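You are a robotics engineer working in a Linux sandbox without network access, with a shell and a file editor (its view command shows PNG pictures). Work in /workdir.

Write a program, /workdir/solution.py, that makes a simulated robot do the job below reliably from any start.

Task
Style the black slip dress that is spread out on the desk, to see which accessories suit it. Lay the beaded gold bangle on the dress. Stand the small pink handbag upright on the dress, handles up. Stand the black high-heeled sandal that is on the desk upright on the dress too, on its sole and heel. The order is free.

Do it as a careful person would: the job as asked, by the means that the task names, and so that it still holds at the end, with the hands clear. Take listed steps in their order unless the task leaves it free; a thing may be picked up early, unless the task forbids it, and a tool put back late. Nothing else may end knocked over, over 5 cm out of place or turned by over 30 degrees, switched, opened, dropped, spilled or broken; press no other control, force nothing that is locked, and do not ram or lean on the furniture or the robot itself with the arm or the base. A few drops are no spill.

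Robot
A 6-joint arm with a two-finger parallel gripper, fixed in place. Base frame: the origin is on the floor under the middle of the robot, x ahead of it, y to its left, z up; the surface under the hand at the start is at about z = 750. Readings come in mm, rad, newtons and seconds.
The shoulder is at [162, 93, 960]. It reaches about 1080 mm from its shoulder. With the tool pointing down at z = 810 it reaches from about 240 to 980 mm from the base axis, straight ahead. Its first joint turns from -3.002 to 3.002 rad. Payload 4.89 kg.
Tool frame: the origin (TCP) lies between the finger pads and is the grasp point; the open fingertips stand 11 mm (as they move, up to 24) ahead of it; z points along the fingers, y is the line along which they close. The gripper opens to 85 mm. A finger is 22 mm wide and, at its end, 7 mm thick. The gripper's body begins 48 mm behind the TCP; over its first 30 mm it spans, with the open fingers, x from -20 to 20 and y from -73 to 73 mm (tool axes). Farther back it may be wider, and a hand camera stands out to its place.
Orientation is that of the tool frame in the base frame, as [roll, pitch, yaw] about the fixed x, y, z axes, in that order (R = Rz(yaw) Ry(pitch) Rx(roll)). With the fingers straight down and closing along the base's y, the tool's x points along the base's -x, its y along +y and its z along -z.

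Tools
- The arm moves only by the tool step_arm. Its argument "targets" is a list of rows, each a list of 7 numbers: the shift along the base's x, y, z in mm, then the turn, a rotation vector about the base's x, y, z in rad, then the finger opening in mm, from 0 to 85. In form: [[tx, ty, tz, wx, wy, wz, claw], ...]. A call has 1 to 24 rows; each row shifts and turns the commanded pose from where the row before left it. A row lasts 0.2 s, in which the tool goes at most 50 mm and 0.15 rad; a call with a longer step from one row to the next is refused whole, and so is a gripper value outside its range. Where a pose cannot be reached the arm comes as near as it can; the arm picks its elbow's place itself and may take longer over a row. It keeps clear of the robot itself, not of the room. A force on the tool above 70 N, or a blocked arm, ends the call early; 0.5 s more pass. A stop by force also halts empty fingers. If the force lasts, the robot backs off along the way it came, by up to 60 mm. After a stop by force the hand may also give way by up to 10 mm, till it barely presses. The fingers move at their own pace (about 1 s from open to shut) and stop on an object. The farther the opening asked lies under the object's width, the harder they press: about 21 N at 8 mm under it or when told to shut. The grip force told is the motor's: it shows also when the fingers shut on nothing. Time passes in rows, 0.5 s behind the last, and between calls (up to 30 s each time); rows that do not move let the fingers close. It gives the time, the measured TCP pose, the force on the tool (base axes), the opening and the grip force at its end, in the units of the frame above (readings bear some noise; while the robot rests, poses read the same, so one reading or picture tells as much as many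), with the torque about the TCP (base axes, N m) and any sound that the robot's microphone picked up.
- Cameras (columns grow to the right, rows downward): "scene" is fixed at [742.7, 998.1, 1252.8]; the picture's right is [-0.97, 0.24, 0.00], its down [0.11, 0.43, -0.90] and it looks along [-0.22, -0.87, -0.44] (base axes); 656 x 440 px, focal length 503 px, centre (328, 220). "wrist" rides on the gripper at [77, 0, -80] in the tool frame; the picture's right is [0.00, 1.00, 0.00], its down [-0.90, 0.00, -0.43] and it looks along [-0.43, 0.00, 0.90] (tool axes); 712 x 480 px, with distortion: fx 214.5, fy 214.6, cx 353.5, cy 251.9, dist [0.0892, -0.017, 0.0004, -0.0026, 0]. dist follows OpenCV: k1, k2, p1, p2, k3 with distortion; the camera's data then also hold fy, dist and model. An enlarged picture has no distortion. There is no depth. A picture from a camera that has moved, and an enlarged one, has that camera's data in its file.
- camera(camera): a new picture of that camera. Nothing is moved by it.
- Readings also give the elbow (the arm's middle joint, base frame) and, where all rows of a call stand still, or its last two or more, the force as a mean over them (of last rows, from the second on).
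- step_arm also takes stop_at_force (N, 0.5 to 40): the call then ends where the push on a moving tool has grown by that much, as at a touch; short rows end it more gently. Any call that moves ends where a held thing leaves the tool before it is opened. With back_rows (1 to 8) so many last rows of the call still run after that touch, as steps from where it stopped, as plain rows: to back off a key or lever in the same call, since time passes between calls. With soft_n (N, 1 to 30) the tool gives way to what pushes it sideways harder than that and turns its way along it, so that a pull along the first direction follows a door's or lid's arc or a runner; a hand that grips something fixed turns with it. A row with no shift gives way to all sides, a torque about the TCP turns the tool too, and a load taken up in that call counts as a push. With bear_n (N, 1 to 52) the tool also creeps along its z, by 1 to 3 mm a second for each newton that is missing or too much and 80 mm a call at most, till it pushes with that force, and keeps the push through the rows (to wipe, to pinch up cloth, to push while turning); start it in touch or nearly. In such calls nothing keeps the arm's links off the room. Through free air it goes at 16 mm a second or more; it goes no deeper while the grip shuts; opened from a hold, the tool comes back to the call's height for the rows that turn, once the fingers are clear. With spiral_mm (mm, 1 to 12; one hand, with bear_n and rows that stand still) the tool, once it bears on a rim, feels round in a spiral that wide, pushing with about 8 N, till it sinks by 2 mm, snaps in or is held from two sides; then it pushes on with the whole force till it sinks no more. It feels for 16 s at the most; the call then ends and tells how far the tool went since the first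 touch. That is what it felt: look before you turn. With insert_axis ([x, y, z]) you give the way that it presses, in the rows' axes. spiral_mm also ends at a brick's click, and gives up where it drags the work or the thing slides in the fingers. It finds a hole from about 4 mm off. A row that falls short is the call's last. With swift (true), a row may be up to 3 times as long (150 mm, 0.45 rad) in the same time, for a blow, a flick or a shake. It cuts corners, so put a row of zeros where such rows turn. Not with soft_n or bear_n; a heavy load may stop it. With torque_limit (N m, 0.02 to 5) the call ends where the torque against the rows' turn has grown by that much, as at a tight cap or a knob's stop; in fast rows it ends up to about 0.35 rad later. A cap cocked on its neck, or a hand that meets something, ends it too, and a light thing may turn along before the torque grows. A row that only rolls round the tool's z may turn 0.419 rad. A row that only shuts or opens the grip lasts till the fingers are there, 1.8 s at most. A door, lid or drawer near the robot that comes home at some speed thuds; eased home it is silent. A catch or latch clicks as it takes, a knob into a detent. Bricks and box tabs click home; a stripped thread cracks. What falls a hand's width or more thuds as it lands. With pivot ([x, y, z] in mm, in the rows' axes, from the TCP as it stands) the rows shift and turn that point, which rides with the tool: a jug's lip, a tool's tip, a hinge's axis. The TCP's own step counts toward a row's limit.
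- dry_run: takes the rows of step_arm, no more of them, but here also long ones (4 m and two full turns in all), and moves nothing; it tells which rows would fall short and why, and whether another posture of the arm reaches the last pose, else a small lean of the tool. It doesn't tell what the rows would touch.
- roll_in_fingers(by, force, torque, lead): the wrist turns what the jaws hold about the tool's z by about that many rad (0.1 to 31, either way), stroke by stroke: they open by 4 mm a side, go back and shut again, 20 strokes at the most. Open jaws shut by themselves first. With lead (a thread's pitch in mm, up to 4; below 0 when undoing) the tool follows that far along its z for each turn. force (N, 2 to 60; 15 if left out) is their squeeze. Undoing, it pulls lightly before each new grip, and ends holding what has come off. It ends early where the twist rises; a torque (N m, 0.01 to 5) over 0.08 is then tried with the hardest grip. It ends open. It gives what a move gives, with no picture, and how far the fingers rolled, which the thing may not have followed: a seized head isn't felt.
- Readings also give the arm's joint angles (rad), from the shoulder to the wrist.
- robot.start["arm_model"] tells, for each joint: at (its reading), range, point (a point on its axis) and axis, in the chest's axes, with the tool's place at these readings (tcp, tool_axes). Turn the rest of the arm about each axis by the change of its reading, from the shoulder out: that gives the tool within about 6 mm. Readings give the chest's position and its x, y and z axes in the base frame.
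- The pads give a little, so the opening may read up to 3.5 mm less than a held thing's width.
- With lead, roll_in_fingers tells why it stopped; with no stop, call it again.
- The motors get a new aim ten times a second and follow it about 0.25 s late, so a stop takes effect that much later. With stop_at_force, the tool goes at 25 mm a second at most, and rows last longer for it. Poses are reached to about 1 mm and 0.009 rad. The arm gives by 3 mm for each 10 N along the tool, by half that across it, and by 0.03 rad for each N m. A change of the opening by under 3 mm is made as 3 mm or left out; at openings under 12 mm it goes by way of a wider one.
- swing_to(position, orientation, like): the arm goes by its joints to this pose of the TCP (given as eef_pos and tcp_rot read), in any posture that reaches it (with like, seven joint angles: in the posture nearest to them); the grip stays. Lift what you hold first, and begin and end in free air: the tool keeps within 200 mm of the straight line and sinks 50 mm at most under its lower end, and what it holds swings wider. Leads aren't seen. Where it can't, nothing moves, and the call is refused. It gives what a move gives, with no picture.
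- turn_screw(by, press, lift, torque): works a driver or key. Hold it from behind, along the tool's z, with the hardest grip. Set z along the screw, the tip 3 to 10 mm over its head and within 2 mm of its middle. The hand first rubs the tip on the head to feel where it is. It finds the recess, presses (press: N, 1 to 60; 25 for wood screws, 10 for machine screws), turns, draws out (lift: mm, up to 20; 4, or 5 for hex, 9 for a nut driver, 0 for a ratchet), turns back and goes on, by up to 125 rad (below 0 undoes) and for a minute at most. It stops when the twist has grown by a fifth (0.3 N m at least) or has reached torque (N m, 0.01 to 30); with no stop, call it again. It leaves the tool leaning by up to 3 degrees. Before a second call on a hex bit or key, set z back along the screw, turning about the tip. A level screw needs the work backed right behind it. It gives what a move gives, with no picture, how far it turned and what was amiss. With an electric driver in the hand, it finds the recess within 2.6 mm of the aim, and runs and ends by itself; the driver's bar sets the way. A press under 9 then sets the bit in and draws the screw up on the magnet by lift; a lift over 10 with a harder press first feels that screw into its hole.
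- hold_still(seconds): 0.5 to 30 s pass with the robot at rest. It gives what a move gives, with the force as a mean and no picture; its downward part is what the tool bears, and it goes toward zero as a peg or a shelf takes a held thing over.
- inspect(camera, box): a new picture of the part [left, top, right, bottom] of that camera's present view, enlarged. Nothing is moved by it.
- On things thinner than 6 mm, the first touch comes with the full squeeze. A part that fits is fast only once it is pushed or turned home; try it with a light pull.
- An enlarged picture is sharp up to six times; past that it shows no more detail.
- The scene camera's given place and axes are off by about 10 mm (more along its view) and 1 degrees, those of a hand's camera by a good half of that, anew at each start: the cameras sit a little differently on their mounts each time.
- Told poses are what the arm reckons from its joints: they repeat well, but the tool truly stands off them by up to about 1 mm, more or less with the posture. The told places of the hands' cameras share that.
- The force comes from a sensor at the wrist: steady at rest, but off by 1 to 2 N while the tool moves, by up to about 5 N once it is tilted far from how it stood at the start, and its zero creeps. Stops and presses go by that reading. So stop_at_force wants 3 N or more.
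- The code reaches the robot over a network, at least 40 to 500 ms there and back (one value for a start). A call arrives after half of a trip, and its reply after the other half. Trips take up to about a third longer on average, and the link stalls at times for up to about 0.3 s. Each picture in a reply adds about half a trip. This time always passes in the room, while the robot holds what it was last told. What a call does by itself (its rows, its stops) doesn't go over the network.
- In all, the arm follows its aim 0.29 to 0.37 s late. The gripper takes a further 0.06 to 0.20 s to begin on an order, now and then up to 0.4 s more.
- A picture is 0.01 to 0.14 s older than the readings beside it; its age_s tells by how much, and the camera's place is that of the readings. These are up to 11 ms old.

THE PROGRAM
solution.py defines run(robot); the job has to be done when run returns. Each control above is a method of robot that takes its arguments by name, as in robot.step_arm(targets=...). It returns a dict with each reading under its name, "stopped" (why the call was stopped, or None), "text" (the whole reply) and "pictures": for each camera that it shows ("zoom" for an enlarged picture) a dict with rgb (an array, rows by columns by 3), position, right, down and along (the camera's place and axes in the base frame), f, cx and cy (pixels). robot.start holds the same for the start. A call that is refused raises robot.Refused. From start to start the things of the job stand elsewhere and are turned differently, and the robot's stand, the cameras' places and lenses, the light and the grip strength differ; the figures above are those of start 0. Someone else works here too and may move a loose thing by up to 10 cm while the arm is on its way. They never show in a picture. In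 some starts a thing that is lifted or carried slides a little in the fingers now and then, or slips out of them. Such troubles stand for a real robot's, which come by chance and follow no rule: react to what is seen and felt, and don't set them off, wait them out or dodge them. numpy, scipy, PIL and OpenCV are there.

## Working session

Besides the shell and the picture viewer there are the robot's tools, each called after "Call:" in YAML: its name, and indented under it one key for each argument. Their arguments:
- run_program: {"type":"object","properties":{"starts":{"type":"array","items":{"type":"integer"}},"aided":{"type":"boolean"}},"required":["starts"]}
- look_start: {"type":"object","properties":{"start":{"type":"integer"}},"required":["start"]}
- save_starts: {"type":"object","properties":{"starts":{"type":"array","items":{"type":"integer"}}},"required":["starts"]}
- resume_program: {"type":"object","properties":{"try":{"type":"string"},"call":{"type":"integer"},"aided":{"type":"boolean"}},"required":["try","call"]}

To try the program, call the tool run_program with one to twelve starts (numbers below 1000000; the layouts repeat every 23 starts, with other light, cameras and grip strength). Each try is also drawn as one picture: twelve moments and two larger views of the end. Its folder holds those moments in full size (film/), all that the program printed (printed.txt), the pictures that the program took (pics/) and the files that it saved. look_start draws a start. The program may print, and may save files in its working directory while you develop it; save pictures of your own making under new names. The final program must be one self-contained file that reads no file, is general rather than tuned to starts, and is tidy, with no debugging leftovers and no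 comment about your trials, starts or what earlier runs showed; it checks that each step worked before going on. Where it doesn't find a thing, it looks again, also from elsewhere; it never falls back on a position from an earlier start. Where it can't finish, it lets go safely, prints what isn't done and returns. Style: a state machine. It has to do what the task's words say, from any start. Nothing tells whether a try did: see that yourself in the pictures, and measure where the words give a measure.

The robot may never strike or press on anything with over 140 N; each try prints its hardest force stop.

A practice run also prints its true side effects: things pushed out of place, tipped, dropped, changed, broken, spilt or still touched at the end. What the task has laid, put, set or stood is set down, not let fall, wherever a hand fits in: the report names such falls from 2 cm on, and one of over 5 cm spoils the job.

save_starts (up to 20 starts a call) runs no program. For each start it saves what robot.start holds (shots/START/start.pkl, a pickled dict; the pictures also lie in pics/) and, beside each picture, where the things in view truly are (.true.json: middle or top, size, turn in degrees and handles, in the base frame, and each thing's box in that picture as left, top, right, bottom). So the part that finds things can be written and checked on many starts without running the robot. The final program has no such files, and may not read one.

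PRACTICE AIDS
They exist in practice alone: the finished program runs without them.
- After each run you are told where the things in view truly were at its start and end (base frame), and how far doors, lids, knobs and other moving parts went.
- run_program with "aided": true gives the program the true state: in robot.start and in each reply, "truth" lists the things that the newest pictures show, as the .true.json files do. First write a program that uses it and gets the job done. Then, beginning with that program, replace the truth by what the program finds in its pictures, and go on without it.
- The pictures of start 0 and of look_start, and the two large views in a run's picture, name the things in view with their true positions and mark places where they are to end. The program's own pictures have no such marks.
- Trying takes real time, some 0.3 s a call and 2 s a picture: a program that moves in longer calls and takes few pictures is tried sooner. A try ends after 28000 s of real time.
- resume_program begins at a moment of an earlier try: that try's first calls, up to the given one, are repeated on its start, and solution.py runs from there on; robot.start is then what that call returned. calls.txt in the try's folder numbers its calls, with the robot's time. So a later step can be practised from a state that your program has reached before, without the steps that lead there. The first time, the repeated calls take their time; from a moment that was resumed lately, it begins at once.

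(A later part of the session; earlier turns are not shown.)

```bash
cd /workdir; cut -c1-200 runs/008_start28/out.txt | sed 's/stopped in row/STOP/'; echo; cut -c1-190 runs/008_start26/out.txt | head -22
```

```text
  10.2 survey           > CHOOSE   p [ 569.6 -400.1 1190.2] y 180 F [-0.2, -0.1, -0.8] w 85.2 gf 0.2 #5  
  10.2 choose           > SIGHT    p [ 569.6 -400.1 1190.2] y 180 F [-0.2, -0.1, -0.8] w 85.2 gf 0.2 #5 est [ 671.9 -372.2] 90  
  22.4 sight handbag    > PLAN     p [ 562.  -371.3 1150. ] y 180 F [-0.2, 0.3, 0.8] w 85.2 gf 0.1 #6 est [ 670.9 -377.8] 88 true [674.0, -374.0, 876.0] -91 tilt 0 foot 750.0 margin 0  
  22.4 plan handbag     > APPROACH p [ 562.  -371.3 1150. ] y 180 F [-0.2, 0.3, 0.8] w 85.2 gf 0.1 #6 est [ 670.9 -377.8] 88  
  28.7 approach handbag > DESCEND  p [ 675.4 -375.2 1062. ] y 268 F [-0.2, 0.0, 0.1] w 85.2 gf 0.1 #8 est [ 675.6 -375.9] 88 true [674.0, -374.0, 876.0] -91 tilt 0 foot 750.0  
  33.0 descend handbag  > GRIP     p [ 676.2 -376.4  991.2] y 268 F [0.1, -0.2, -0.1] w 85.2 gf 0.0 #9 est [ 675.6 -375.9] 88 true [674.0, -374.0, 876.0] -91 tilt 0 foot 750.0  
  36.2 grip handbag     > LIFT     p [ 676.  -376.4  991.4] y 268 F [-0.5, -0.5, 0.1] w 54.0 gf 31.0 #9 est [ 675.6 -375.9] 88  
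  39.6 lift handbag     > CARRY    p [ 675.9 -375.8 1019.4] y 268 F [0.0, -0.2, -4.7] w 54.0 gf 31.3 #9 est [ 675.6 -375.9] 88  
  43.2 carry handbag    > CARRY    p [ 701.4 -341.6 1020.7] y 268 F [-0.2, -0.4, -4.1] w 54.0 gf 30.0 #9 est [ 675.6 -375.9] 88  
  46.9 carry handbag    > CARRY    p [ 726.1 -307.1 1019.7] y 268 F [0.1, -0.6, -4.4] w 54.0 gf 30.8 #9 est [ 675.6 -375.9] 88  
  50.5 carry handbag    > CARRY    p [ 752.8 -272.6 1019.6] y 268 F [-0.3, -0.3, -4.2] w 54.0 gf 30.6 #9 est [ 675.6 -375.9] 88  
  54.1 carry handbag    > CARRY    p [ 777.5 -239.7 1019.6] y 268 F [-0.2, -0.2, -4.1] w 54.0 gf 30.8 #9 est [ 675.6 -375.9] 88  
  57.7 carry handbag    > CARRY    p [ 804.5 -204.5 1019.7] y 268 F [-0.2, -0.3, -4.5] w 54.0 gf 30.5 #9 est [ 675.6 -375.9] 88  
  61.3 carry handbag    > CARRY    p [ 831.8 -169.3 1020. ] y 268 F [0.0, -0.2, -4.4] w 54.0 gf 30.8 #9 est [ 675.6 -375.9] 88  
  64.9 carry handbag    > CARRY    p [ 857.5 -135.5 1019.8] y 269 F [-0.5, -0.1, -4.9] w 54.0 gf 30.4 #9 est [ 675.6 -375.9] 88  
  68.5 carry handbag    > SET_DOWN p [ 886.1  -99.8 1019.5] y 268 F [-0.1, -0.6, -4.3] w 54.0 gf 30.8 #9 est [ 675.6 -375.9] 88  
  72.2 set_down handbag > RELEASE  p [ 885.5  -99.4 1002.8] y 268 F [0.2, 0.0, -1.8] w 54.0 gf 31.3 #9 est [885.5 -99.4] 268 STOP 15: the force on the tool changed by as much as was asked; t
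  75.6 release handbag  > SIGHT    p [ 885.7  -99.6 1072.7] y 268 F [0.2, -0.3, -0.8] w 85.2 gf 0.1 #9 est [885.5 -99.4] 268  
  78.9 sight handbag    > CHOOSE   p [ 775.  -100.2 1148.9] y 180 F [0.0, 0.4, 0.0] w 85.2 gf 0.0 #10 est [884.6 -93.8] 270 true [884.0, -95.0, 878.0] -92 tilt 0 foot 752.0 margin 110  
  78.9 choose handbag   > SIGHT    p [ 775.  -100.2 1148.9] y 180 F [0.0, 0.4, 0.0] w 85.2 gf 0.0 #10 est [ 553.8 -119.1] 38  
  81.8 sight sandal     > PLAN     p [ 480.7 -118.3 1150.1] y 180 F [0.3, 0.5, -0.2] w 85.2 gf 0.1 #11 est [ 554.7 -117.2] 38 true [556.0, -117.0, 833.0] 37 tilt 0 foot 750.0 margin 0  
  81.8 plan sandal      > APPROACH p [ 480.7 -118.3 1150.1] y 180 F [0.3, 0.5, -0.2] w 85.2 gf 0.1 #11 est [ 554.7 -117.2] 38  
  89.6 approach sandal  > DESCEND  p [579.1 -99.4 904.4] y 37 F [-0.8, -0.5, -1.0] w 85.2 gf 0.1 #13 est [ 554.7 -115.3] 38 true [556.0, -117.0, 833.0] 37 tilt 0 foot 750.0  
  95.8 descend sandal   > GRIP     p [ 530.6 -135.3  798.9] y 37 F [-1.1, -0.8, -1.5] w 85.2 gf 0.1 #14 est [ 554.7 -115.3] 38 true [556.0, -117.0, 833.0] 37 tilt 0 foot 750.0  
  98.7 grip sandal      > LIFT     p [ 530.8 -135.3  799.3] y 37 F [-0.3, -1.2, -0.8] w 56.8 gf 30.5 #15 est [ 554.7 -115.3] 38 true [555.0, -116.0, 833.0] 37 tilt 0 foot 750.0  
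 100.6 lift sandal      > CARRY    p [ 529.  -137.7  817.3] y 38 F [-0.8, -0.9, -4.0] w 56.8 gf 31.0 #16 est [ 554.7 -115.3] 38 true [553.0, -118.0, 852.0] 38 tilt 1 foot 767.0  
 103.3 carry sandal     > CARRY    p [ 555.  -103.1  818.8] y 49 F [-1.4, -0.8, -3.7] w 56.8 gf 31.0 #17 est [ 554.7 -115.3] 38 true [575.0, -79.0, 853.0] 49 tilt 0 foot 769.0  
 105.4 carry sandal     > SET_DOWN p [567.2 -87.9 819. ] y 55 F [-1.3, -0.8, -1.8] w 56.8 gf 30.8 #17 est [ 554.7 -115.3] 38 STOP 6: the force on the tool changed by as much as was asked; th
 106.5 set_down sandal  > RELEASE  p [567.4 -87.9 819.1] y 55 F [-1.9, -0.1, -1.2] w 56.8 gf 31.1 #17 est [584.6 -59.7] 55 STOP 3: the force on the tool changed by as much as was asked; the 
 110.9 release sandal   > SIGHT    p [601.1 -39.1 922.4] y 55 F [-1.5, -0.2, -1.4] w 85.2 gf 0.2 #17 est [584.6 -59.7] 55  
 115.8 sight sandal     > PLAN     p [ 480.9  -59.6 1150.2] y 180 F [0.0, 0.5, 0.1] w 85.2 gf 0.0 #18 est [586.5 -59.7] 56 true [589.0, -60.0, 833.0] 55 tilt 0 foot 750.0 margin 0  
 115.8 plan sandal      > APPROACH p [ 480.9  -59.6 1150.2] y 180 F [0.0, 0.5, 0.1] w 85.2 gf 0.0 #18 est [586.5 -59.7] 56  
 123.0 approach sandal  > DESCEND  p [605.9 -36.7 904.5] y 53 F [-1.0, -0.3, -0.8] w 85.2 gf 0.1 #20 est [587.4 -57.8] 55 true [589.0, -60.0, 833.0] 55 tilt 0 foot 750.0  
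 129.2 descend sandal   > GRIP     p [571.1 -85.2 798.7] y 55 F [-1.2, -0.5, -0.7] w 85.2 gf 0.1 #21 est [587.4 -57.8] 55 true [589.0, -60.0, 833.0] 55 tilt 0 foot 750.0  
 132.1 grip sandal      > LIFT     p [571.2 -85.2 799.1] y 55 F [-0.6, -0.5, -0.3] w 56.8 gf 31.4 #22 est [587.4 -57.8] 55 true [588.0, -59.0, 833.0] 55 tilt 0 foot 750.0  
 134.0 lift sandal      > CARRY    p [569.7 -85.9 818.4] y 55 F [-1.1, -0.4, -3.7] w 56.8 gf 30.9 #23 est [587.4 -57.8] 55 true [587.0, -60.0, 852.0] 55 tilt 0 foot 768.0  
 136.8 carry sandal     > CARRY    p [597.  -51.8 817.4] y 60 F [-1.3, -0.7, -3.0] w 56.8 gf 31.2 #24 est [587.4 -57.8] 55 true [611.0, -25.0, 852.0] 60 tilt 0 foot 768.0  
 139.5 carry sandal     > CARRY    p [622.9 -17.9 818.5] y 66 F [-1.3, -0.5, -3.1] w 56.8 gf 31.1 #25 est [587.4 -57.8] 55 true [634.0, 11.0, 853.0] 66 tilt 0 foot 769.0  
 142.2 carry sandal     > CARRY    p [649.6  17.3 818.1] y 72 F [-1.5, -0.4, -2.9] w 56.8 gf 30.6 #26 est [587.4 -57.8] 55 true [659.0, 47.0, 852.0] 72 tilt 0 foot 769.0  
 144.9 carry sandal     > CARRY    p [676.9  51.5 817.7] y 77 F [-1.6, -0.6, -2.6] w 56.8 gf 30.5 #27 est [587.4 -57.8] 55 true [683.0, 82.0, 852.0] 77 tilt 0 foot 768.0  
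 147.6 carry sandal     > CARRY    p [702.8  85.5 817.9] y 83 F [-1.0, -0.2, -2.9] w 56.8 gf 30.8 #28 est [587.4 -57.8] 55 true [706.0, 116.0, 852.0] 83 tilt 0 foot 769.0  
 150.3 carry sandal     > CARRY    p [730.3 119.4 818.1] y 88 F [-1.8, -0.1, -2.9] w 56.8 gf 31.0 #29 est [587.4 -57.8] 55 true [731.0, 150.0, 852.0] 88 tilt 0 foot 768.0  
 153.1 carry sandal     > CARRY    p [756.5 154.8 818.4] y 93 F [-1.4, -0.4, -2.6] w 56.8 gf 30.9 #30 est [587.4 -57.8] 55 true [754.0, 185.0, 853.0] -266 tilt 1 foot 768.0  
 155.6 carry sandal     > CARRY    p [793.7 147.1 817.1] y 101 F [-1.7, 0.2, -2.5] w 56.8 gf 30.1 #31 est [587.4 -57.8] 55 true [787.0, 177.0, 851.0] -259 tilt 0 foot 767.0  
 158.1 carry sandal     > CARRY    p [831.9 138.9 818.8] y 108 F [-1.3, 0.2, -2.3] w 56.8 gf 31.1 #32 est [587.4 -57.8] 55 true [821.0, 168.0, 853.0] -252 tilt 0 foot 769.0  
 160.6 carry sandal     > CARRY    p [868.3 132.1 817.4] y 116 F [-1.7, 0.0, -2.2] w 56.8 gf 30.7 #33 est [587.4 -57.8] 55 true [855.0, 157.0, 853.0] -244 tilt 5 foot 760.0  
 163.2 carry sandal     > CARRY    p [906.  123.6 818. ] y 124 F [-0.9, 0.3, -1.5] w 56.8 gf 30.5 #34 est [587.4 -57.8] 55 true [889.0, 146.0, 854.0] -236 tilt 5 foot 761.0  
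 165.7 carry sandal     > SET_DOWN p [942.2 115.9 818. ] y 131 F [-1.1, 0.2, -1.4] w 56.8 gf 30.5 #35 est [587.4 -57.8] 55 true [923.0, 137.0, 854.0] -229 tilt 5 foot 761.0  
 169.3 set_down sandal  > RELEASE  p [942.6 117.3 802.2] y 131 F [-1.4, 0.7, 0.0] w 56.8 gf 31.0 #35 est [919.6 141. ] 131 STOP 14: the force on the tool changed by as much as was asked; the
 173.7 release sandal   > SIGHT    p [903.2 161.5 905.3] y 131 F [-0.8, 0.3, 0.0] w 85.2 gf 0.1 #35 est [919.6 141. ] 131  
 176.7 sight sandal     > CHOOSE   p [ 808.5  141.5 1150.1] y 180 F [0.3, 0.1, 0.5] w 85.2 gf 0.0 #36 est [916.8 139.2] 131 true [921.0, 141.0, 836.0] -229 tilt 0 foot 752.0 margin 79  
 176.7 choose sandal    > SIGHT    p [ 808.5  141.5 1150.1] y 180 F [0.3, 0.1, 0.5] w 85.2 gf 0.0 #36 est [551.9 501.2] 0  
 181.2 sight bangle     > PLAN     p [ 481.5  500.7 1149.4] y 180 F [0.1, 0.2, 0.0] w 85.2 gf 0.1 #37 est [551.2 503.8] 0 true [556.0, 506.0, 755.0] -203 tilt 0 foot 748.0 margin 0  
 181.2 plan bangle      > APPROACH p [ 481.5  500.7 1149.4] y 180 F [0.1, 0.2, 0.0] w 85.2 gf 0.1 #37 est [551.2 503.8] 0  
 186.5 approach bangle  > DESCEND  p [552.4 536.3 846.6] y 180 F [0.1, 0.5, -0.1] w 48.0 gf 0.1 #39 est [551.9 506.9] 0 true [556.0, 506.0, 755.0] -203 tilt 0 foot 748.0  
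 190.4 descend bangle   > GRIP     p [552.  538.5 776.4] y 180 F [0.2, -0.1, 0.1] w 48.0 gf 0.1 #40 est [551.9 506.9] 0 true [556.0, 506.0, 755.0] -203 tilt 0 foot 748.0  
 193.3 grip bangle      > LIFT     p [552.1 538.5 776.5] y 180 F [0.2, 0.1, 0.1] w 12.4 gf 30.4 #40 est [551.9 506.9] 0  
 195.2 lift bangle      > CARRY    p [551.9 538.2 797.6] y 180 F [-0.3, 0.2, -0.8] w 12.4 gf 30.9 #40 est [551.9 506.9] 0  
 197.5 carry bangle     > CARRY    p [583.6 519.9 798.3] y 182 F [-0.1, -0.1, -0.3] w 12.4 gf 31.1 #40 est [551.9 506.9] 0  
 199.8 carry bangle     > CARRY    p [616.4 501.2 797.9] y 186 F [-0.2, -0.1, -0.4] w 12.4 gf 30.8 #40 est [551.9 506.9] 0  
 202.1 carry bangle     > CARRY    p [648.7 481.3 798. ] y 189 F [0.0, 0.0, -0.3] w 12.4 gf 30.7 #40 est [551.9 506.9] 0  
 204.4 carry bangle     > CARRY    p [680.7 463.3 798. ] y 192 F [-0.5, 0.4, -0.1] w 11.6 gf 30.8 #40 est [551.9 506.9] 0  
 206.7 carry bangle     > CARRY    p [713.  443.6 798.2] y 195 F [0.0, 0.4, -0.7] w 11.6 gf 30.7 #40 est [551.9 506.9] 0  
 209.0 carry bangle     > CARRY    p [744.7 425.8 798. ] y 198 F [-0.3, 0.0, -0.5] w 11.6 gf 31.0 #40 est [551.9 506.9] 0  
 211.3 carry bangle     > CARRY    p [777.2 407.  798.4] y 201 F [0.2, 0.0, -0.6] w 11.6 gf 31.0 #40 est [551.9 506.9] 0  
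 213.6 carry bangle     > CARRY    p [810.5 389.  798.1] y 204 F [-0.3, 0.2, -0.5] w 11.6 gf 31.0 #40 est [551.9 506.9] 0  
 215.9 carry bangle     > CARRY    p [841.5 370.5 797.8] y 207 F [-0.3, -0.1, -0.4] w 11.6 gf 30.9 #40 est [551.9 506.9] 0  
 218.2 carry bangle     > SET_DOWN p [874.  352.2 797.5] y 210 F [-0.3, 0.0, -0.4] w 11.6 gf 31.0 #40 est [551.9 506.9] 0  
 222.3 set_down bangle  > RELEASE  p [874.1 352.6 777.9] y 210 F [0.3, 0.7, 1.5] w 11.2 gf 31.4 #40 est [889.9 325.4] 210 STOP 18: the force on the tool changed by as much as was asked; the 
 225.7 release bangle   > SIGHT    p [873.  352.2 847.3] y 210 F [0.3, 0.4, -0.5] w 48.4 gf 0.0 #40 est [889.9 325.4] 210  
 228.6 sight bangle     > CHOOSE   p [ 780.9  324.9 1149.8] y 180 F [-0.1, 0.8, 0.6] w 85.2 gf 0.0 #41 est [886.2 322.9] 210 true [889.0, 326.0, 759.0] -172 tilt 0 foot 752.0 margin 51  
 228.6 choose bangle    > SIGHT    p [ 780.9  324.9 1149.8] y 180 F [-0.1, 0.8, 0.6] w 85.2 gf 0.0 #41 est [916.8 139.2] 131  
 230.7 sight sandal     > CHOOSE   p [ 806.6  139.4 1150.6] y 180 F [-0.4, 0.6, 0.7] w 85.2 gf 0.1 #42 est [916.8 138.2] 131 true [921.0, 141.0, 836.0] -229 tilt 0 foot 752.0 margin 79  
 230.7 choose sandal    > SIGHT    p [ 806.6  139.4 1150.6] y 180 F [-0.4, 0.6, 0.7] w 85.2 gf 0.1 #42 est [884.6 -93.8] 270  
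 233.4 sight handbag    > CHOOSE   p [ 775.2  -94.5 1150.1] y 180 F [-0.1, 0.2, 0.6] w 85.2 gf 0.1 #43 est [ 884.6 -102.2] 267 true [884.0, -95.0, 878.0] -92 tilt 0 foot 752.0 margin 114  
 233.4 choose handbag   > FINISH   p [ 775.2  -94.5 1150.1] y 180 F [-0.1, 0.2, 0.6] w 85.2 gf 0.1 #43 est [ 884.6 -102.2] 267  
 235.9 finish handbag   >          p [ 590.2   20.4 1200. ] y 180 F [0.3, -0.3, -1.0] w 85.2 gf 0.0 #43 est [ 884.6 -102.2] 267  

  11.7 survey           > CHOOSE   p [ 571.   429.4 1190.6] y 180 F [0.2, -0.2, 0.0] w 85.1 gf 0.0 #5  
  11.7 choose           > SIGHT    p [ 571.   429.4 1190.6] y 180 F [0.2, -0.2, 0.0] w 85.1 gf 0.0 #5 est [ 536.9 -202.5] -8  
  26.6 sight handbag    > PLAN     p [ 479.  -202.2 1150.1] y 180 F [0.5, 0.5, 0.1] w 85.1 gf 0.1 #6 est [ 543.4 -200.6] -9 true [538.0, -199.0, 876.0] -190 tilt 0 foot 750.0 margin 0  
  26.6 plan handbag     > APPROACH p [ 479.  -202.2 1150.1] y 180 F [0.5, 0.5, 0.1] w 85.1 gf 0.1 #6 est [ 543.4 -200.6] -9  
  32.5 approach handbag > DESCEND  p [ 543.4 -202.2 1060.8] y 170 F [-0.1, 0.1, 0.7] w 85.1 gf 0.0 #8 est [ 542.5 -200.6] -12 true [538.0, -199.0, 876.0] -190 tilt 0 foot 750.0  
  37.2 descend handbag  > GRIP     p [ 542.8 -200.2  991.5] y 168 F [0.0, 0.2, 0.7] w 85.1 gf 0.1 #9 est [ 542.5 -200.6] -12 true [538.0, -199.0, 876.0] -190 tilt 0 foot 750.0  
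  40.5 grip handbag     > LIFT     p [ 542.8 -200.1  991.7] y 168 F [0.1, 0.7, 1.0] w 55.2 gf 26.3 #9 est [ 542.5 -200.6] -12  
  44.2 lift handbag     > CARRY    p [ 542.7 -201.1 1019. ] y 168 F [0.0, -0.2, -3.8] w 55.2 gf 26.3 #9 est [ 542.5 -200.6] -12  
  47.8 carry handbag    > CARRY    p [ 581.3 -198.2 1020.2] y 168 F [-0.6, -0.2, -3.8] w 55.2 gf 25.8 #9 est [ 542.5 -200.6] -12  
  51.4 carry handbag    > CARRY    p [ 620.  -194.6 1020.1] y 169 F [-0.7, -0.3, -3.7] w 55.2 gf 25.9 #9 est [ 542.5 -200.6] -12  
  55.1 carry handbag    > CARRY    p [ 658.2 -192.4 1020. ] y 169 F [-0.3, -0.4, -3.6] w 55.2 gf 25.7 #9 est [ 542.5 -200.6] -12  
  58.7 carry handbag    > CARRY    p [ 696.  -189.4 1020.2] y 169 F [-0.6, -0.1, -3.6] w 55.2 gf 26.2 #9 est [ 542.5 -200.6] -12  
  62.4 carry handbag    > CARRY    p [ 735.4 -185.7 1019.7] y 170 F [-0.5, -0.1, -3.7] w 55.2 gf 25.7 #9 est [ 542.5 -200.6] -12  
  66.0 carry handbag    > CARRY    p [ 774.2 -183.4 1020. ] y 170 F [-0.3, 0.1, -3.8] w 55.2 gf 25.6 #9 est [ 542.5 -200.6] -12  
  69.6 carry handbag    > CARRY    p [ 812.6 -179.9 1019.9] y 171 F [-0.5, 0.1, -3.6] w 55.2 gf 26.0 #9 est [ 542.5 -200.6] -12  
  72.9 carry handbag    > CARRY    p [ 835.1 -170.8 1019.7] y 171 F [-0.5, -0.2, -3.8] w 55.2 gf 25.3 #9 est [ 542.5 -200.6] -12  
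  76.1 carry handbag    > SET_DOWN p [ 860.4 -159.7 1020.1] y 170 F [-0.2, -0.3, -4.2] w 55.2 gf 25.8 #9 est [ 542.5 -200.6] -12  
  80.8 set_down handbag > RELEASE  p [ 861.  -160.2  995.5] y 170 F [0.6, 0.1, -2.3] w 55.2 gf 25.0 #9 est [ 861.  -160.2] 170 stopped in row 20: the force on the tool changed by as much as 
  84.5 release handbag  > SIGHT    p [ 860.6 -159.7 1065.8] y 170 F [0.0, -0.2, -0.1] w 85.1 gf 0.0 #9 est [ 861.  -160.2] 170  
  87.1 sight handbag    > CHOOSE   p [ 751.5 -160.5 1149.3] y 180 F [0.8, 0.3, -0.5] w 85.1 gf 0.1 #10 est [ 866.6 -163. ] 170 true [859.0, -161.0, 878.0] -188 tilt 0 foot 752.0 margin 83  
  87.1 choose handbag   > SIGHT    p [ 751.5 -160.5 1149.3] y 180 F [0.8, 0.3, -0.5] w 85.1 gf 0.1 #10 est [577.2  18.8] 113  
  90.2 sight sandal     > PLAN     p [ 479.9   19.2 1149.9] y 180 F [0.8, 0.4, -0.1] w 85.1 gf 0.1 #11 est [579.1  19.7] 113 true [577.0, 23.0, 833.0] -247 tilt 0 foot 750.0 margin 0  
```

View /workdir/runs/008_start28/film.png

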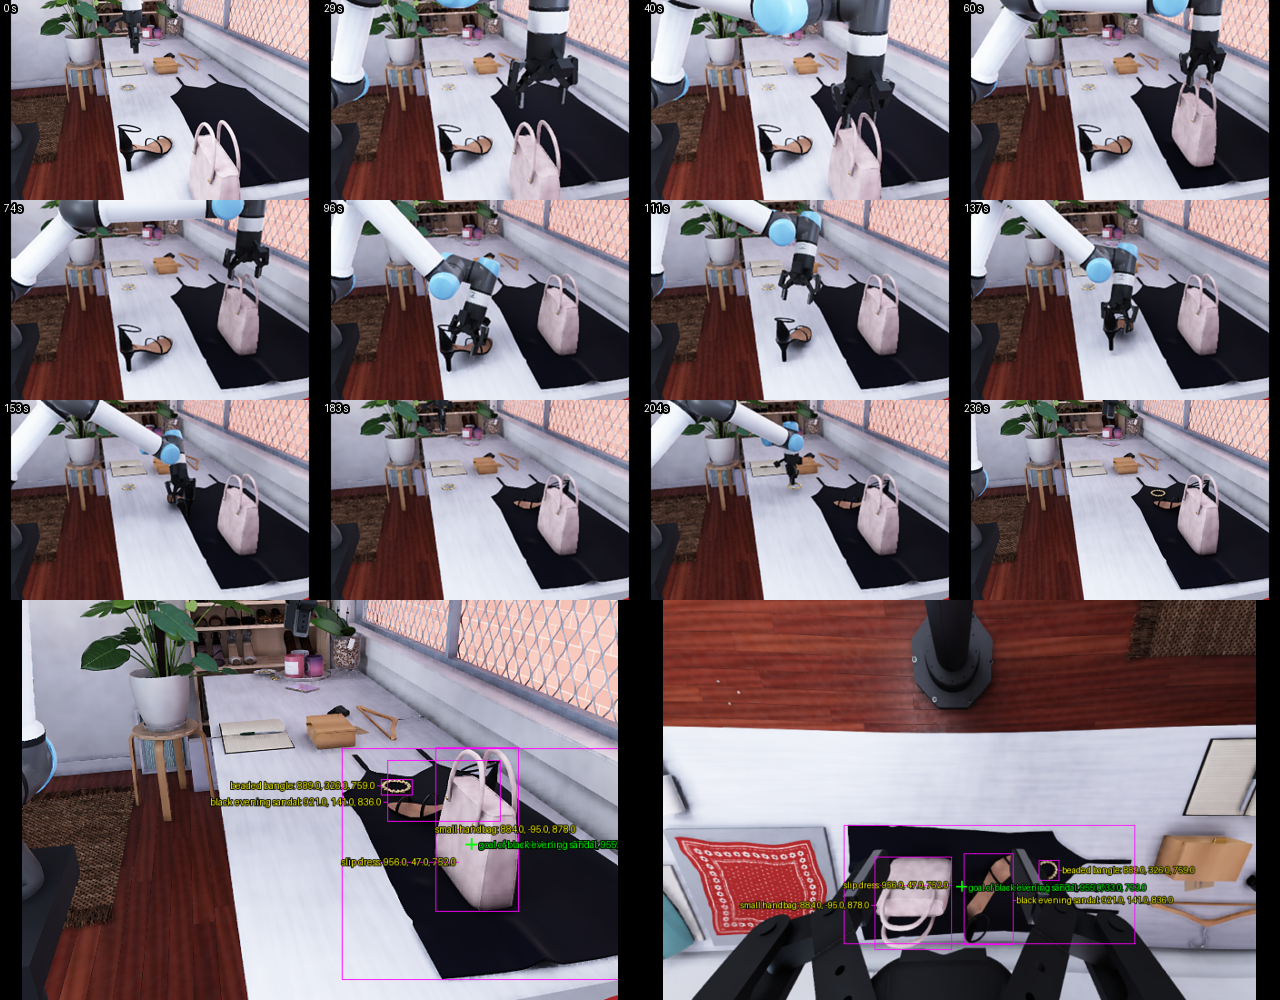

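Call:
run_program:
  starts: [46,47,48,49,50,51,52,53,54,55,56,57]
  aided: true

```text
start 46: the program ran to its end; ended at 203 s after 108 calls; force stops 0; side effects: none; picture: runs/009_start46/film.png
truly, at the start (base frame, mm): beaded bangle middle [551.0, 491.0, 755.0], turned 16.0 degrees; slip dress middle [905.0, -1.0, 752.0], its own corners (two of the hem, then the upper outer ends) [[675.0, -373.0, 751.0], [1134.0, -374.0, 751.0], [1013.0, 549.0, 751.0], [798.0, 549.0, 751.0]], the middle of its top edge [905.0, 349.0, 751.0], 100% lying open; small handbag middle [438.0, -218.0, 876.0], turned -180.0 degrees; black evening sandal middle [559.0, 152.0, 833.0], turned 175.0 degrees
truly, at the end (base frame, mm): beaded bangle middle [810.0, 283.0, 759.0], turned 11.0 degrees; slip dress middle [904.0, -1.0, 752.0], its own corners (two of the hem, then the upper outer ends) [[675.0, -373.0, 751.0], [1134.0, -374.0, 751.0], [1013.0, 549.0, 751.0], [798.0, 549.0, 751.0]], the middle of its top edge [905.0, 349.0, 751.0], 100% lying open; small handbag middle [871.0, -145.0, 878.0], turned 177.0 degrees; black evening sandal middle [824.0, 89.0, 836.0], turned 145.0 degrees
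truly, parts that move: jewellery box lid turns from 0 (shut) to 105 (open) degrees: -0 at the start, -0 to -0 on the way, -0 at the end; notebook cover turns from 178 (shut) to 0 (open) degrees: 0 at the start, 0 to 0 on the way, 0 at the end
Done: the handbag, the sandal and the bangle are on the dress.

start 47: the program ran to its end; ended at 209 s after 117 calls; force stops 0; side effects: none; picture: runs/009_start47/film.png
truly, at the start (base frame, mm): beaded bangle middle [582.0, 98.0, 755.0], turned 87.0 degrees; slip dress middle [905.0, 49.0, 752.0], its own corners (two of the hem, then the upper outer ends) [[675.0, -323.0, 751.0], [1134.0, -324.0, 751.0], [1013.0, 599.0, 751.0], [798.0, 599.0, 751.0]], the middle of its top edge [905.0, 399.0, 751.0], 100% lying open; small handbag middle [531.0, -85.0, 876.0], turned 129.0 degrees; black evening sandal middle [441.0, 191.0, 833.0], turned -1.0 degrees
truly, at the end (base frame, mm): beaded bangle middle [870.0, 307.0, 759.0], turned 79.0 degrees; slip dress middle [905.0, 49.0, 752.0], its own corners (two of the hem, then the upper outer ends) [[675.0, -323.0, 751.0], [1135.0, -323.0, 751.0], [1013.0, 599.0, 751.0], [798.0, 599.0, 751.0]], the middle of its top edge [905.0, 399.0, 751.0], 100% lying open; small handbag middle [881.0, -101.0, 878.0], turned 131.0 degrees; black evening sandal middle [794.0, 127.0, 836.0], turned -1.0 degrees
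Done: the handbag, the sandal and the bangle are on the dress.

start 48: the program ran to its end; ended at 217 s after 106 calls; force stops 0; side effects: none; picture: runs/009_start48/film.png
truly, at the start (base frame, mm): beaded bangle middle [555.0, 237.0, 755.0], turned -100.0 degrees; slip dress middle [955.0, -1.0, 752.0], its own corners (two of the hem, then the upper outer ends) [[725.0, -373.0, 751.0], [1184.0, -374.0, 751.0], [1063.0, 549.0, 751.0], [848.0, 549.0, 751.0]], the middle of its top edge [955.0, 349.0, 751.0], 100% lying open; small handbag middle [612.0, -346.0, 876.0], turned -161.0 degrees; black evening sandal middle [595.0, 87.0, 833.0], turned -80.0 degrees
truly, at the end (base frame, mm): beaded bangle middle [866.0, 256.0, 759.0], turned -103.0 degrees; slip dress middle [954.0, -1.0, 752.0], its own corners (two of the hem, then the upper outer ends) [[725.0, -372.0, 751.0], [1184.0, -374.0, 751.0], [1063.0, 548.0, 751.0], [848.0, 549.0, 751.0]], the middle of its top edge [955.0, 349.0, 751.0], 100% lying open; small handbag middle [886.0, -146.0, 878.0], turned -159.0 degrees; black evening sandal middle [925.0, 81.0, 836.0], turned -79.0 degrees
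Done: the handbag, the sandal and the bangle are on the dress.

start 49: the program ran to its end; ended at 188 s after 110 calls; force stops 0; side effects: none; picture: runs/009_start49/film.png
truly, at the start (base frame, mm): beaded bangle middle [571.0, 423.0, 755.0], turned -52.0 degrees; slip dress middle [905.0, -1.0, 752.0], its own corners (two of the hem, then the upper outer ends) [[675.0, -373.0, 751.0], [1134.0, -374.0, 751.0], [1013.0, 549.0, 751.0], [798.0, 549.0, 751.0]], the middle of its top edge [905.0, 349.0, 751.0], 100% lying open; small handbag middle [538.0, -199.0, 876.0], turned -100.0 degrees; black evening sandal middle [577.0, 23.0, 833.0], turned -157.0 degrees
truly, at the end (base frame, mm): beaded bangle middle [911.0, 261.0, 759.0], turned -60.0 degrees; slip dress middle [902.0, -1.0, 752.0], its own corners (two of the hem, then the upper outer ends) [[667.0, -372.0, 751.0], [1133.0, -374.0, 751.0], [1013.0, 549.0, 751.0], [797.0, 549.0, 751.0]], the middle of its top edge [905.0, 349.0, 751.0], 100% lying open; small handbag middle [888.0, -146.0, 878.0], turned -99.0 degrees; black evening sandal middle [858.0, 80.0, 836.0], turned -157.0 degrees
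truly, parts that move: jewellery box lid turns from 0 (shut) to 105 (open) degrees: -0 at the start, -0 to -0 on the way, -0 at the end; notebook cover turns from 178 (shut) to 0 (open) degrees: 0 at the start, 0 to 0 on the way, 0 at the end
Done: the handbag, the sandal and the bangle are on the dress.

start 50: the program ran to its end; ended at 219 s after 116 calls; force stops 0; side effects: none; picture: runs/009_start50/film.png
truly, at the start (base frame, mm): beaded bangle middle [549.0, 402.0, 755.0], turned -46.0 degrees; slip dress middle [855.0, -51.0, 752.0], its own corners (two of the hem, then the upper outer ends) [[625.0, -423.0, 751.0], [1084.0, -424.0, 751.0], [963.0, 499.0, 751.0], [748.0, 499.0, 751.0]], the middle of its top edge [855.0, 299.0, 751.0], 100% lying open; small handbag middle [500.0, -509.0, 876.0], turned 127.0 degrees; black evening sandal middle [472.0, -52.0, 833.0], turned -141.0 degrees
truly, at the end (base frame, mm): beaded bangle middle [915.0, 201.0, 759.0], turned -49.0 degrees; slip dress middle [856.0, -50.0, 752.0], its own corners (two of the hem, then the upper outer ends) [[626.0, -423.0, 751.0], [1084.0, -423.0, 751.0], [963.0, 498.0, 751.0], [747.0, 499.0, 751.0]], the middle of its top edge [855.0, 299.0, 751.0], 100% lying open; small handbag middle [809.0, -210.0, 878.0], turned 128.0 degrees; black evening sandal middle [856.0, 26.0, 836.0], turned -141.0 degrees
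truly, parts that move: lint roller drum turns from 0 (shut) to 360 (open) degrees: 0 at the start, 0 to 0 on the way, 0 at the end; jewellery box lid turns from 0 (shut) to 105 (open) degrees: -0 at the start, -0 to -0 on the way, -0 at the end; notebook cover turns from 178 (shut) to 0 (open) degrees: 0 at the start, 0 to 0 on the way, 0 at the end
Done: the handbag, the sandal and the bangle are on the dress.

start 51: the program ran to its end; ended at 243 s after 116 calls; force stops 0; side effects: none; picture: runs/009_start51/film.png
truly, at the start (base frame, mm): beaded bangle middle [556.0, 506.0, 755.0], turned -113.0 degrees; slip dress middle [955.0, 49.0, 752.0], its own corners (two of the hem, then the upper outer ends) [[725.0, -323.0, 751.0], [1184.0, -324.0, 751.0], [1063.0, 599.0, 751.0], [848.0, 599.0, 751.0]], the middle of its top edge [955.0, 399.0, 751.0], 100% lying open; small handbag middle [674.0, -374.0, 876.0], turned -1.0 degrees; black evening sandal middle [556.0, -117.0, 833.0], turned 127.0 degrees
truly, at the end (base frame, mm): beaded bangle middle [879.0, 352.0, 759.0], turned -83.0 degrees; slip dress middle [955.0, 49.0, 752.0], its own corners (two of the hem, then the upper outer ends) [[725.0, -323.0, 751.0], [1184.0, -324.0, 751.0], [1063.0, 599.0, 751.0], [848.0, 599.0, 751.0]], the middle of its top edge [955.0, 399.0, 751.0], 100% lying open; small handbag middle [879.0, -101.0, 878.0], turned -2.0 degrees; black evening sandal middle [957.0, 146.0, 836.0], turned -157.0 degrees
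truly, parts that move: lint roller drum turns from 0 (shut) to 360 (open) degrees: 0 at the start, 0 to 0 on the way, 0 at the end; jewellery box lid turns from 0 (shut) to 105 (open) degrees: -0 at the start, -0 to -0 on the way, -0 at the end; notebook cover turns from 178 (shut) to 0 (open) degrees: 0 at the start, 0 to 0 on the way, 0 at the end
Done: the handbag, the sandal and the bangle are on the dress.

start 52: the program ran to its end; ended at 218 s after 129 calls; force stops 0; side effects: none; picture: runs/009_start52/film.png
truly, at the start (base frame, mm): beaded bangle middle [601.0, 287.0, 755.0], turned 96.0 degrees; slip dress middle [905.0, -51.0, 752.0], its own corners (two of the hem, then the upper outer ends) [[675.0, -423.0, 751.0], [1134.0, -424.0, 751.0], [1013.0, 499.0, 751.0], [798.0, 499.0, 751.0]], the middle of its top edge [905.0, 299.0, 751.0], 100% lying open; small handbag middle [548.0, -447.0, 876.0], turned -133.0 degrees; black evening sandal middle [494.0, -27.0, 833.0], turned -151.0 degrees
truly, at the end (base frame, mm): beaded bangle middle [915.0, 207.0, 759.0], turned 90.0 degrees; slip dress middle [905.0, -52.0, 752.0], its own corners (two of the hem, then the upper outer ends) [[675.0, -423.0, 751.0], [1134.0, -424.0, 751.0], [1013.0, 498.0, 751.0], [797.0, 498.0, 751.0]], the middle of its top edge [905.0, 298.0, 751.0], 100% lying open; small handbag middle [855.0, -202.0, 878.0], turned -132.0 degrees; black evening sandal middle [855.0, 33.0, 836.0], turned -141.0 degrees
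truly, parts that move: jewellery box lid turns from 0 (shut) to 105 (open) degrees: -0 at the start, -0 to -0 on the way, -0 at the end
106s carry sandal > SET_DOWN w 56.0 stopped in row 6: the force on the tool 
Done: the handbag, the sandal and the bangle are on the dress.

start 53: the program ran to its end; ended at 227 s after 108 calls; force stops 0; side effects: none; picture: runs/009_start53/film.png
truly, at the start (base frame, mm): beaded bangle middle [485.0, 317.0, 755.0], turned -93.0 degrees; slip dress middle [955.0, -1.0, 752.0], its own corners (two of the hem, then the upper outer ends) [[725.0, -373.0, 751.0], [1184.0, -374.0, 751.0], [1063.0, 549.0, 751.0], [848.0, 549.0, 751.0]], the middle of its top edge [955.0, 349.0, 751.0], 100% lying open; small handbag middle [560.0, -445.0, 876.0], turned -98.0 degrees; black evening sandal middle [624.0, 49.0, 833.0], turned 160.0 degrees
truly, at the end (base frame, mm): beaded bangle middle [876.0, 306.0, 759.0], turned -100.0 degrees; slip dress middle [955.0, -1.0, 752.0], its own corners (two of the hem, then the upper outer ends) [[725.0, -373.0, 751.0], [1184.0, -374.0, 751.0], [1063.0, 549.0, 751.0], [848.0, 549.0, 751.0]], the middle of its top edge [955.0, 349.0, 751.0], 100% lying open; small handbag middle [876.0, -142.0, 878.0], turned -98.0 degrees; black evening sandal middle [862.0, 96.0, 836.0], turned 160.0 degrees
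truly, parts that move: lint roller drum turns from 0 (shut) to 360 (open) degrees: 0 at the start, 0 to 0 on the way, 0 at the end
Done: the handbag, the sandal and the bangle are on the dress.

start 54: the program ran to its end; ended at 181 s after 106 calls; force stops 0; side effects: none; picture: runs/009_start54/film.png
truly, at the start (base frame, mm): beaded bangle middle [570.0, 400.0, 755.0], turned 118.0 degrees; slip dress middle [955.0, 49.0, 752.0], its own corners (two of the hem, then the upper outer ends) [[725.0, -323.0, 751.0], [1184.0, -324.0, 751.0], [1063.0, 599.0, 751.0], [848.0, 599.0, 751.0]], the middle of its top edge [955.0, 399.0, 751.0], 100% lying open; small handbag middle [613.0, -237.0, 876.0], turned -109.0 degrees; black evening sandal middle [540.0, 61.0, 833.0], turned -45.0 degrees
truly, at the end (base frame, mm): beaded bangle middle [859.0, 312.0, 759.0], turned 113.0 degrees; slip dress middle [954.0, 49.0, 752.0], its own corners (two of the hem, then the upper outer ends) [[723.0, -323.0, 751.0], [1184.0, -324.0, 751.0], [1063.0, 599.0, 751.0], [848.0, 599.0, 751.0]], the middle of its top edge [955.0, 399.0, 751.0], 100% lying open; small handbag middle [887.0, -111.0, 878.0], turned -110.0 degrees; black evening sandal middle [874.0, 132.0, 836.0], turned -45.0 degrees
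truly, parts that move: jewellery box lid turns from 0 (shut) to 105 (open) degrees: -0 at the start, -0 to -0 on the way, -0 at the end
Done: the handbag, the sandal and the bangle are on the dress.

start 55: the program ran to its end; ended at 221 s after 113 calls; force stops 0; side effects: none; picture: runs/009_start55/film.png
truly, at the start (base frame, mm): beaded bangle middle [464.0, 314.0, 755.0], turned 119.0 degrees; slip dress middle [855.0, -51.0, 752.0], its own corners (two of the hem, then the upper outer ends) [[625.0, -423.0, 751.0], [1084.0, -424.0, 751.0], [963.0, 499.0, 751.0], [748.0, 499.0, 751.0]], the middle of its top edge [855.0, 299.0, 751.0], 100% lying open; small handbag middle [433.0, -321.0, 876.0], turned 151.0 degrees; black evening sandal middle [491.0, -54.0, 833.0], turned 92.0 degrees
truly, at the end (base frame, mm): beaded bangle middle [815.0, 211.0, 759.0], turned 113.0 degrees; slip dress middle [855.0, -51.0, 752.0], its own corners (two of the hem, then the upper outer ends) [[625.0, -423.0, 751.0], [1084.0, -424.0, 751.0], [963.0, 499.0, 751.0], [747.0, 499.0, 751.0]], the middle of its top edge [855.0, 299.0, 751.0], 100% lying open; small handbag middle [799.0, -203.0, 878.0], turned 151.0 degrees; black evening sandal middle [800.0, 33.0, 836.0], turned 122.0 degrees
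truly, parts that move: jewellery box lid turns from 0 (shut) to 105 (open) degrees: -0 at the start, -0 to -0 on the way, -0 at the end
Done: the handbag, the sandal and the bangle are on the dress.

start 56: the program ran to its end; ended at 223 s after 120 calls; force stops 0; side effects: none; picture: runs/009_start56/film.png
truly, at the start (base frame, mm): beaded bangle middle [544.0, 502.0, 755.0], turned 14.0 degrees; slip dress middle [905.0, 49.0, 752.0], its own corners (two of the hem, then the upper outer ends) [[675.0, -323.0, 751.0], [1134.0, -324.0, 751.0], [1013.0, 599.0, 751.0], [798.0, 599.0, 751.0]], the middle of its top edge [905.0, 399.0, 751.0], 100% lying open; small handbag middle [563.0, -173.0, 876.0], turned -45.0 degrees; black evening sandal middle [586.0, 73.0, 833.0], turned -19.0 degrees
truly, at the end (base frame, mm): beaded bangle middle [825.0, 341.0, 759.0], turned 6.0 degrees; slip dress middle [905.0, 48.0, 752.0], its own corners (two of the hem, then the upper outer ends) [[675.0, -323.0, 751.0], [1134.0, -324.0, 751.0], [1013.0, 598.0, 751.0], [797.0, 597.0, 751.0]], the middle of its top edge [904.0, 398.0, 751.0], 100% lying open; small handbag middle [859.0, -89.0, 878.0], turned -45.0 degrees; black evening sandal middle [825.0, 131.0, 836.0], turned -22.0 degrees
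truly, parts that move: jewellery box lid turns from 0 (shut) to 105 (open) degrees: -0 at the start, -0 to -0 on the way, -0 at the end; notebook cover turns from 178 (shut) to 0 (open) degrees: 0 at the start, 0 to 0 on the way, 0 at the end
108s carry sandal > SET_DOWN w 57.0 
Done: the handbag, the sandal and the bangle are on the dress.

start 57: the program ran to its end; ended at 201 s after 112 calls; force stops 0; side effects: none; picture: runs/009_start57/film.png
truly, at the start (base frame, mm): beaded bangle middle [477.0, 232.0, 755.0], turned -27.0 degrees; slip dress middle [905.0, -1.0, 752.0], its own corners (two of the hem, then the upper outer ends) [[675.0, -373.0, 751.0], [1134.0, -374.0, 751.0], [1013.0, 549.0, 751.0], [798.0, 549.0, 751.0]], the middle of its top edge [905.0, 349.0, 751.0], 100% lying open; small handbag middle [505.0, -278.0, 876.0], turned -131.0 degrees; black evening sandal middle [536.0, 28.0, 833.0], turned 60.0 degrees
truly, at the end (base frame, mm): beaded bangle middle [820.0, 260.0, 759.0], turned -22.0 degrees; slip dress middle [905.0, -1.0, 752.0], its own corners (two of the hem, then the upper outer ends) [[675.0, -373.0, 751.0], [1134.0, -374.0, 751.0], [1013.0, 549.0, 751.0], [797.0, 548.0, 751.0]], the middle of its top edge [905.0, 349.0, 751.0], 100% lying open; small handbag middle [837.0, -151.0, 878.0], turned -130.0 degrees; black evening sandal middle [848.0, 82.0, 836.0], turned -46.0 degrees
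Done: the handbag, the sandal and the bangle are on the dress.
```

```bash
cd /workdir; ls; cat build.sh; wc -l src/*.py; ls runs | tail -30
```

```text
build.sh
dev
mont.py
pics
runs
shots
solution.py
src
start0
v
#!/bin/sh
cd /workdir
cat src/p[1-7]*.py > solution.py
[ "$1" = dev ] && cat dev/trace.py >> solution.py
python3 -c "import ast;ast.parse(open('solution.py').read())" && wc -l solution.py
  109 src/p1_head.py
   72 src/p2_shapes.py
  124 src/p3_arm.py
  185 src/p4_camera.py
  173 src/p5_vision.py
  148 src/p6_plan.py
  258 src/p7_job.py
 1069 total
007_start23
007_start24
007_start25
007_start26
007_start27
007_start28
007_start29
007_start30
007_start31
007_start32
007_start33
007_start34
008_start25
008_start26
008_start28
008_start30
008_start31
008_start32
009_start46
009_start47
009_start48
009_start49
009_start50
009_start51
009_start52
009_start53
009_start54
009_start55
009_start56
009_start57
```

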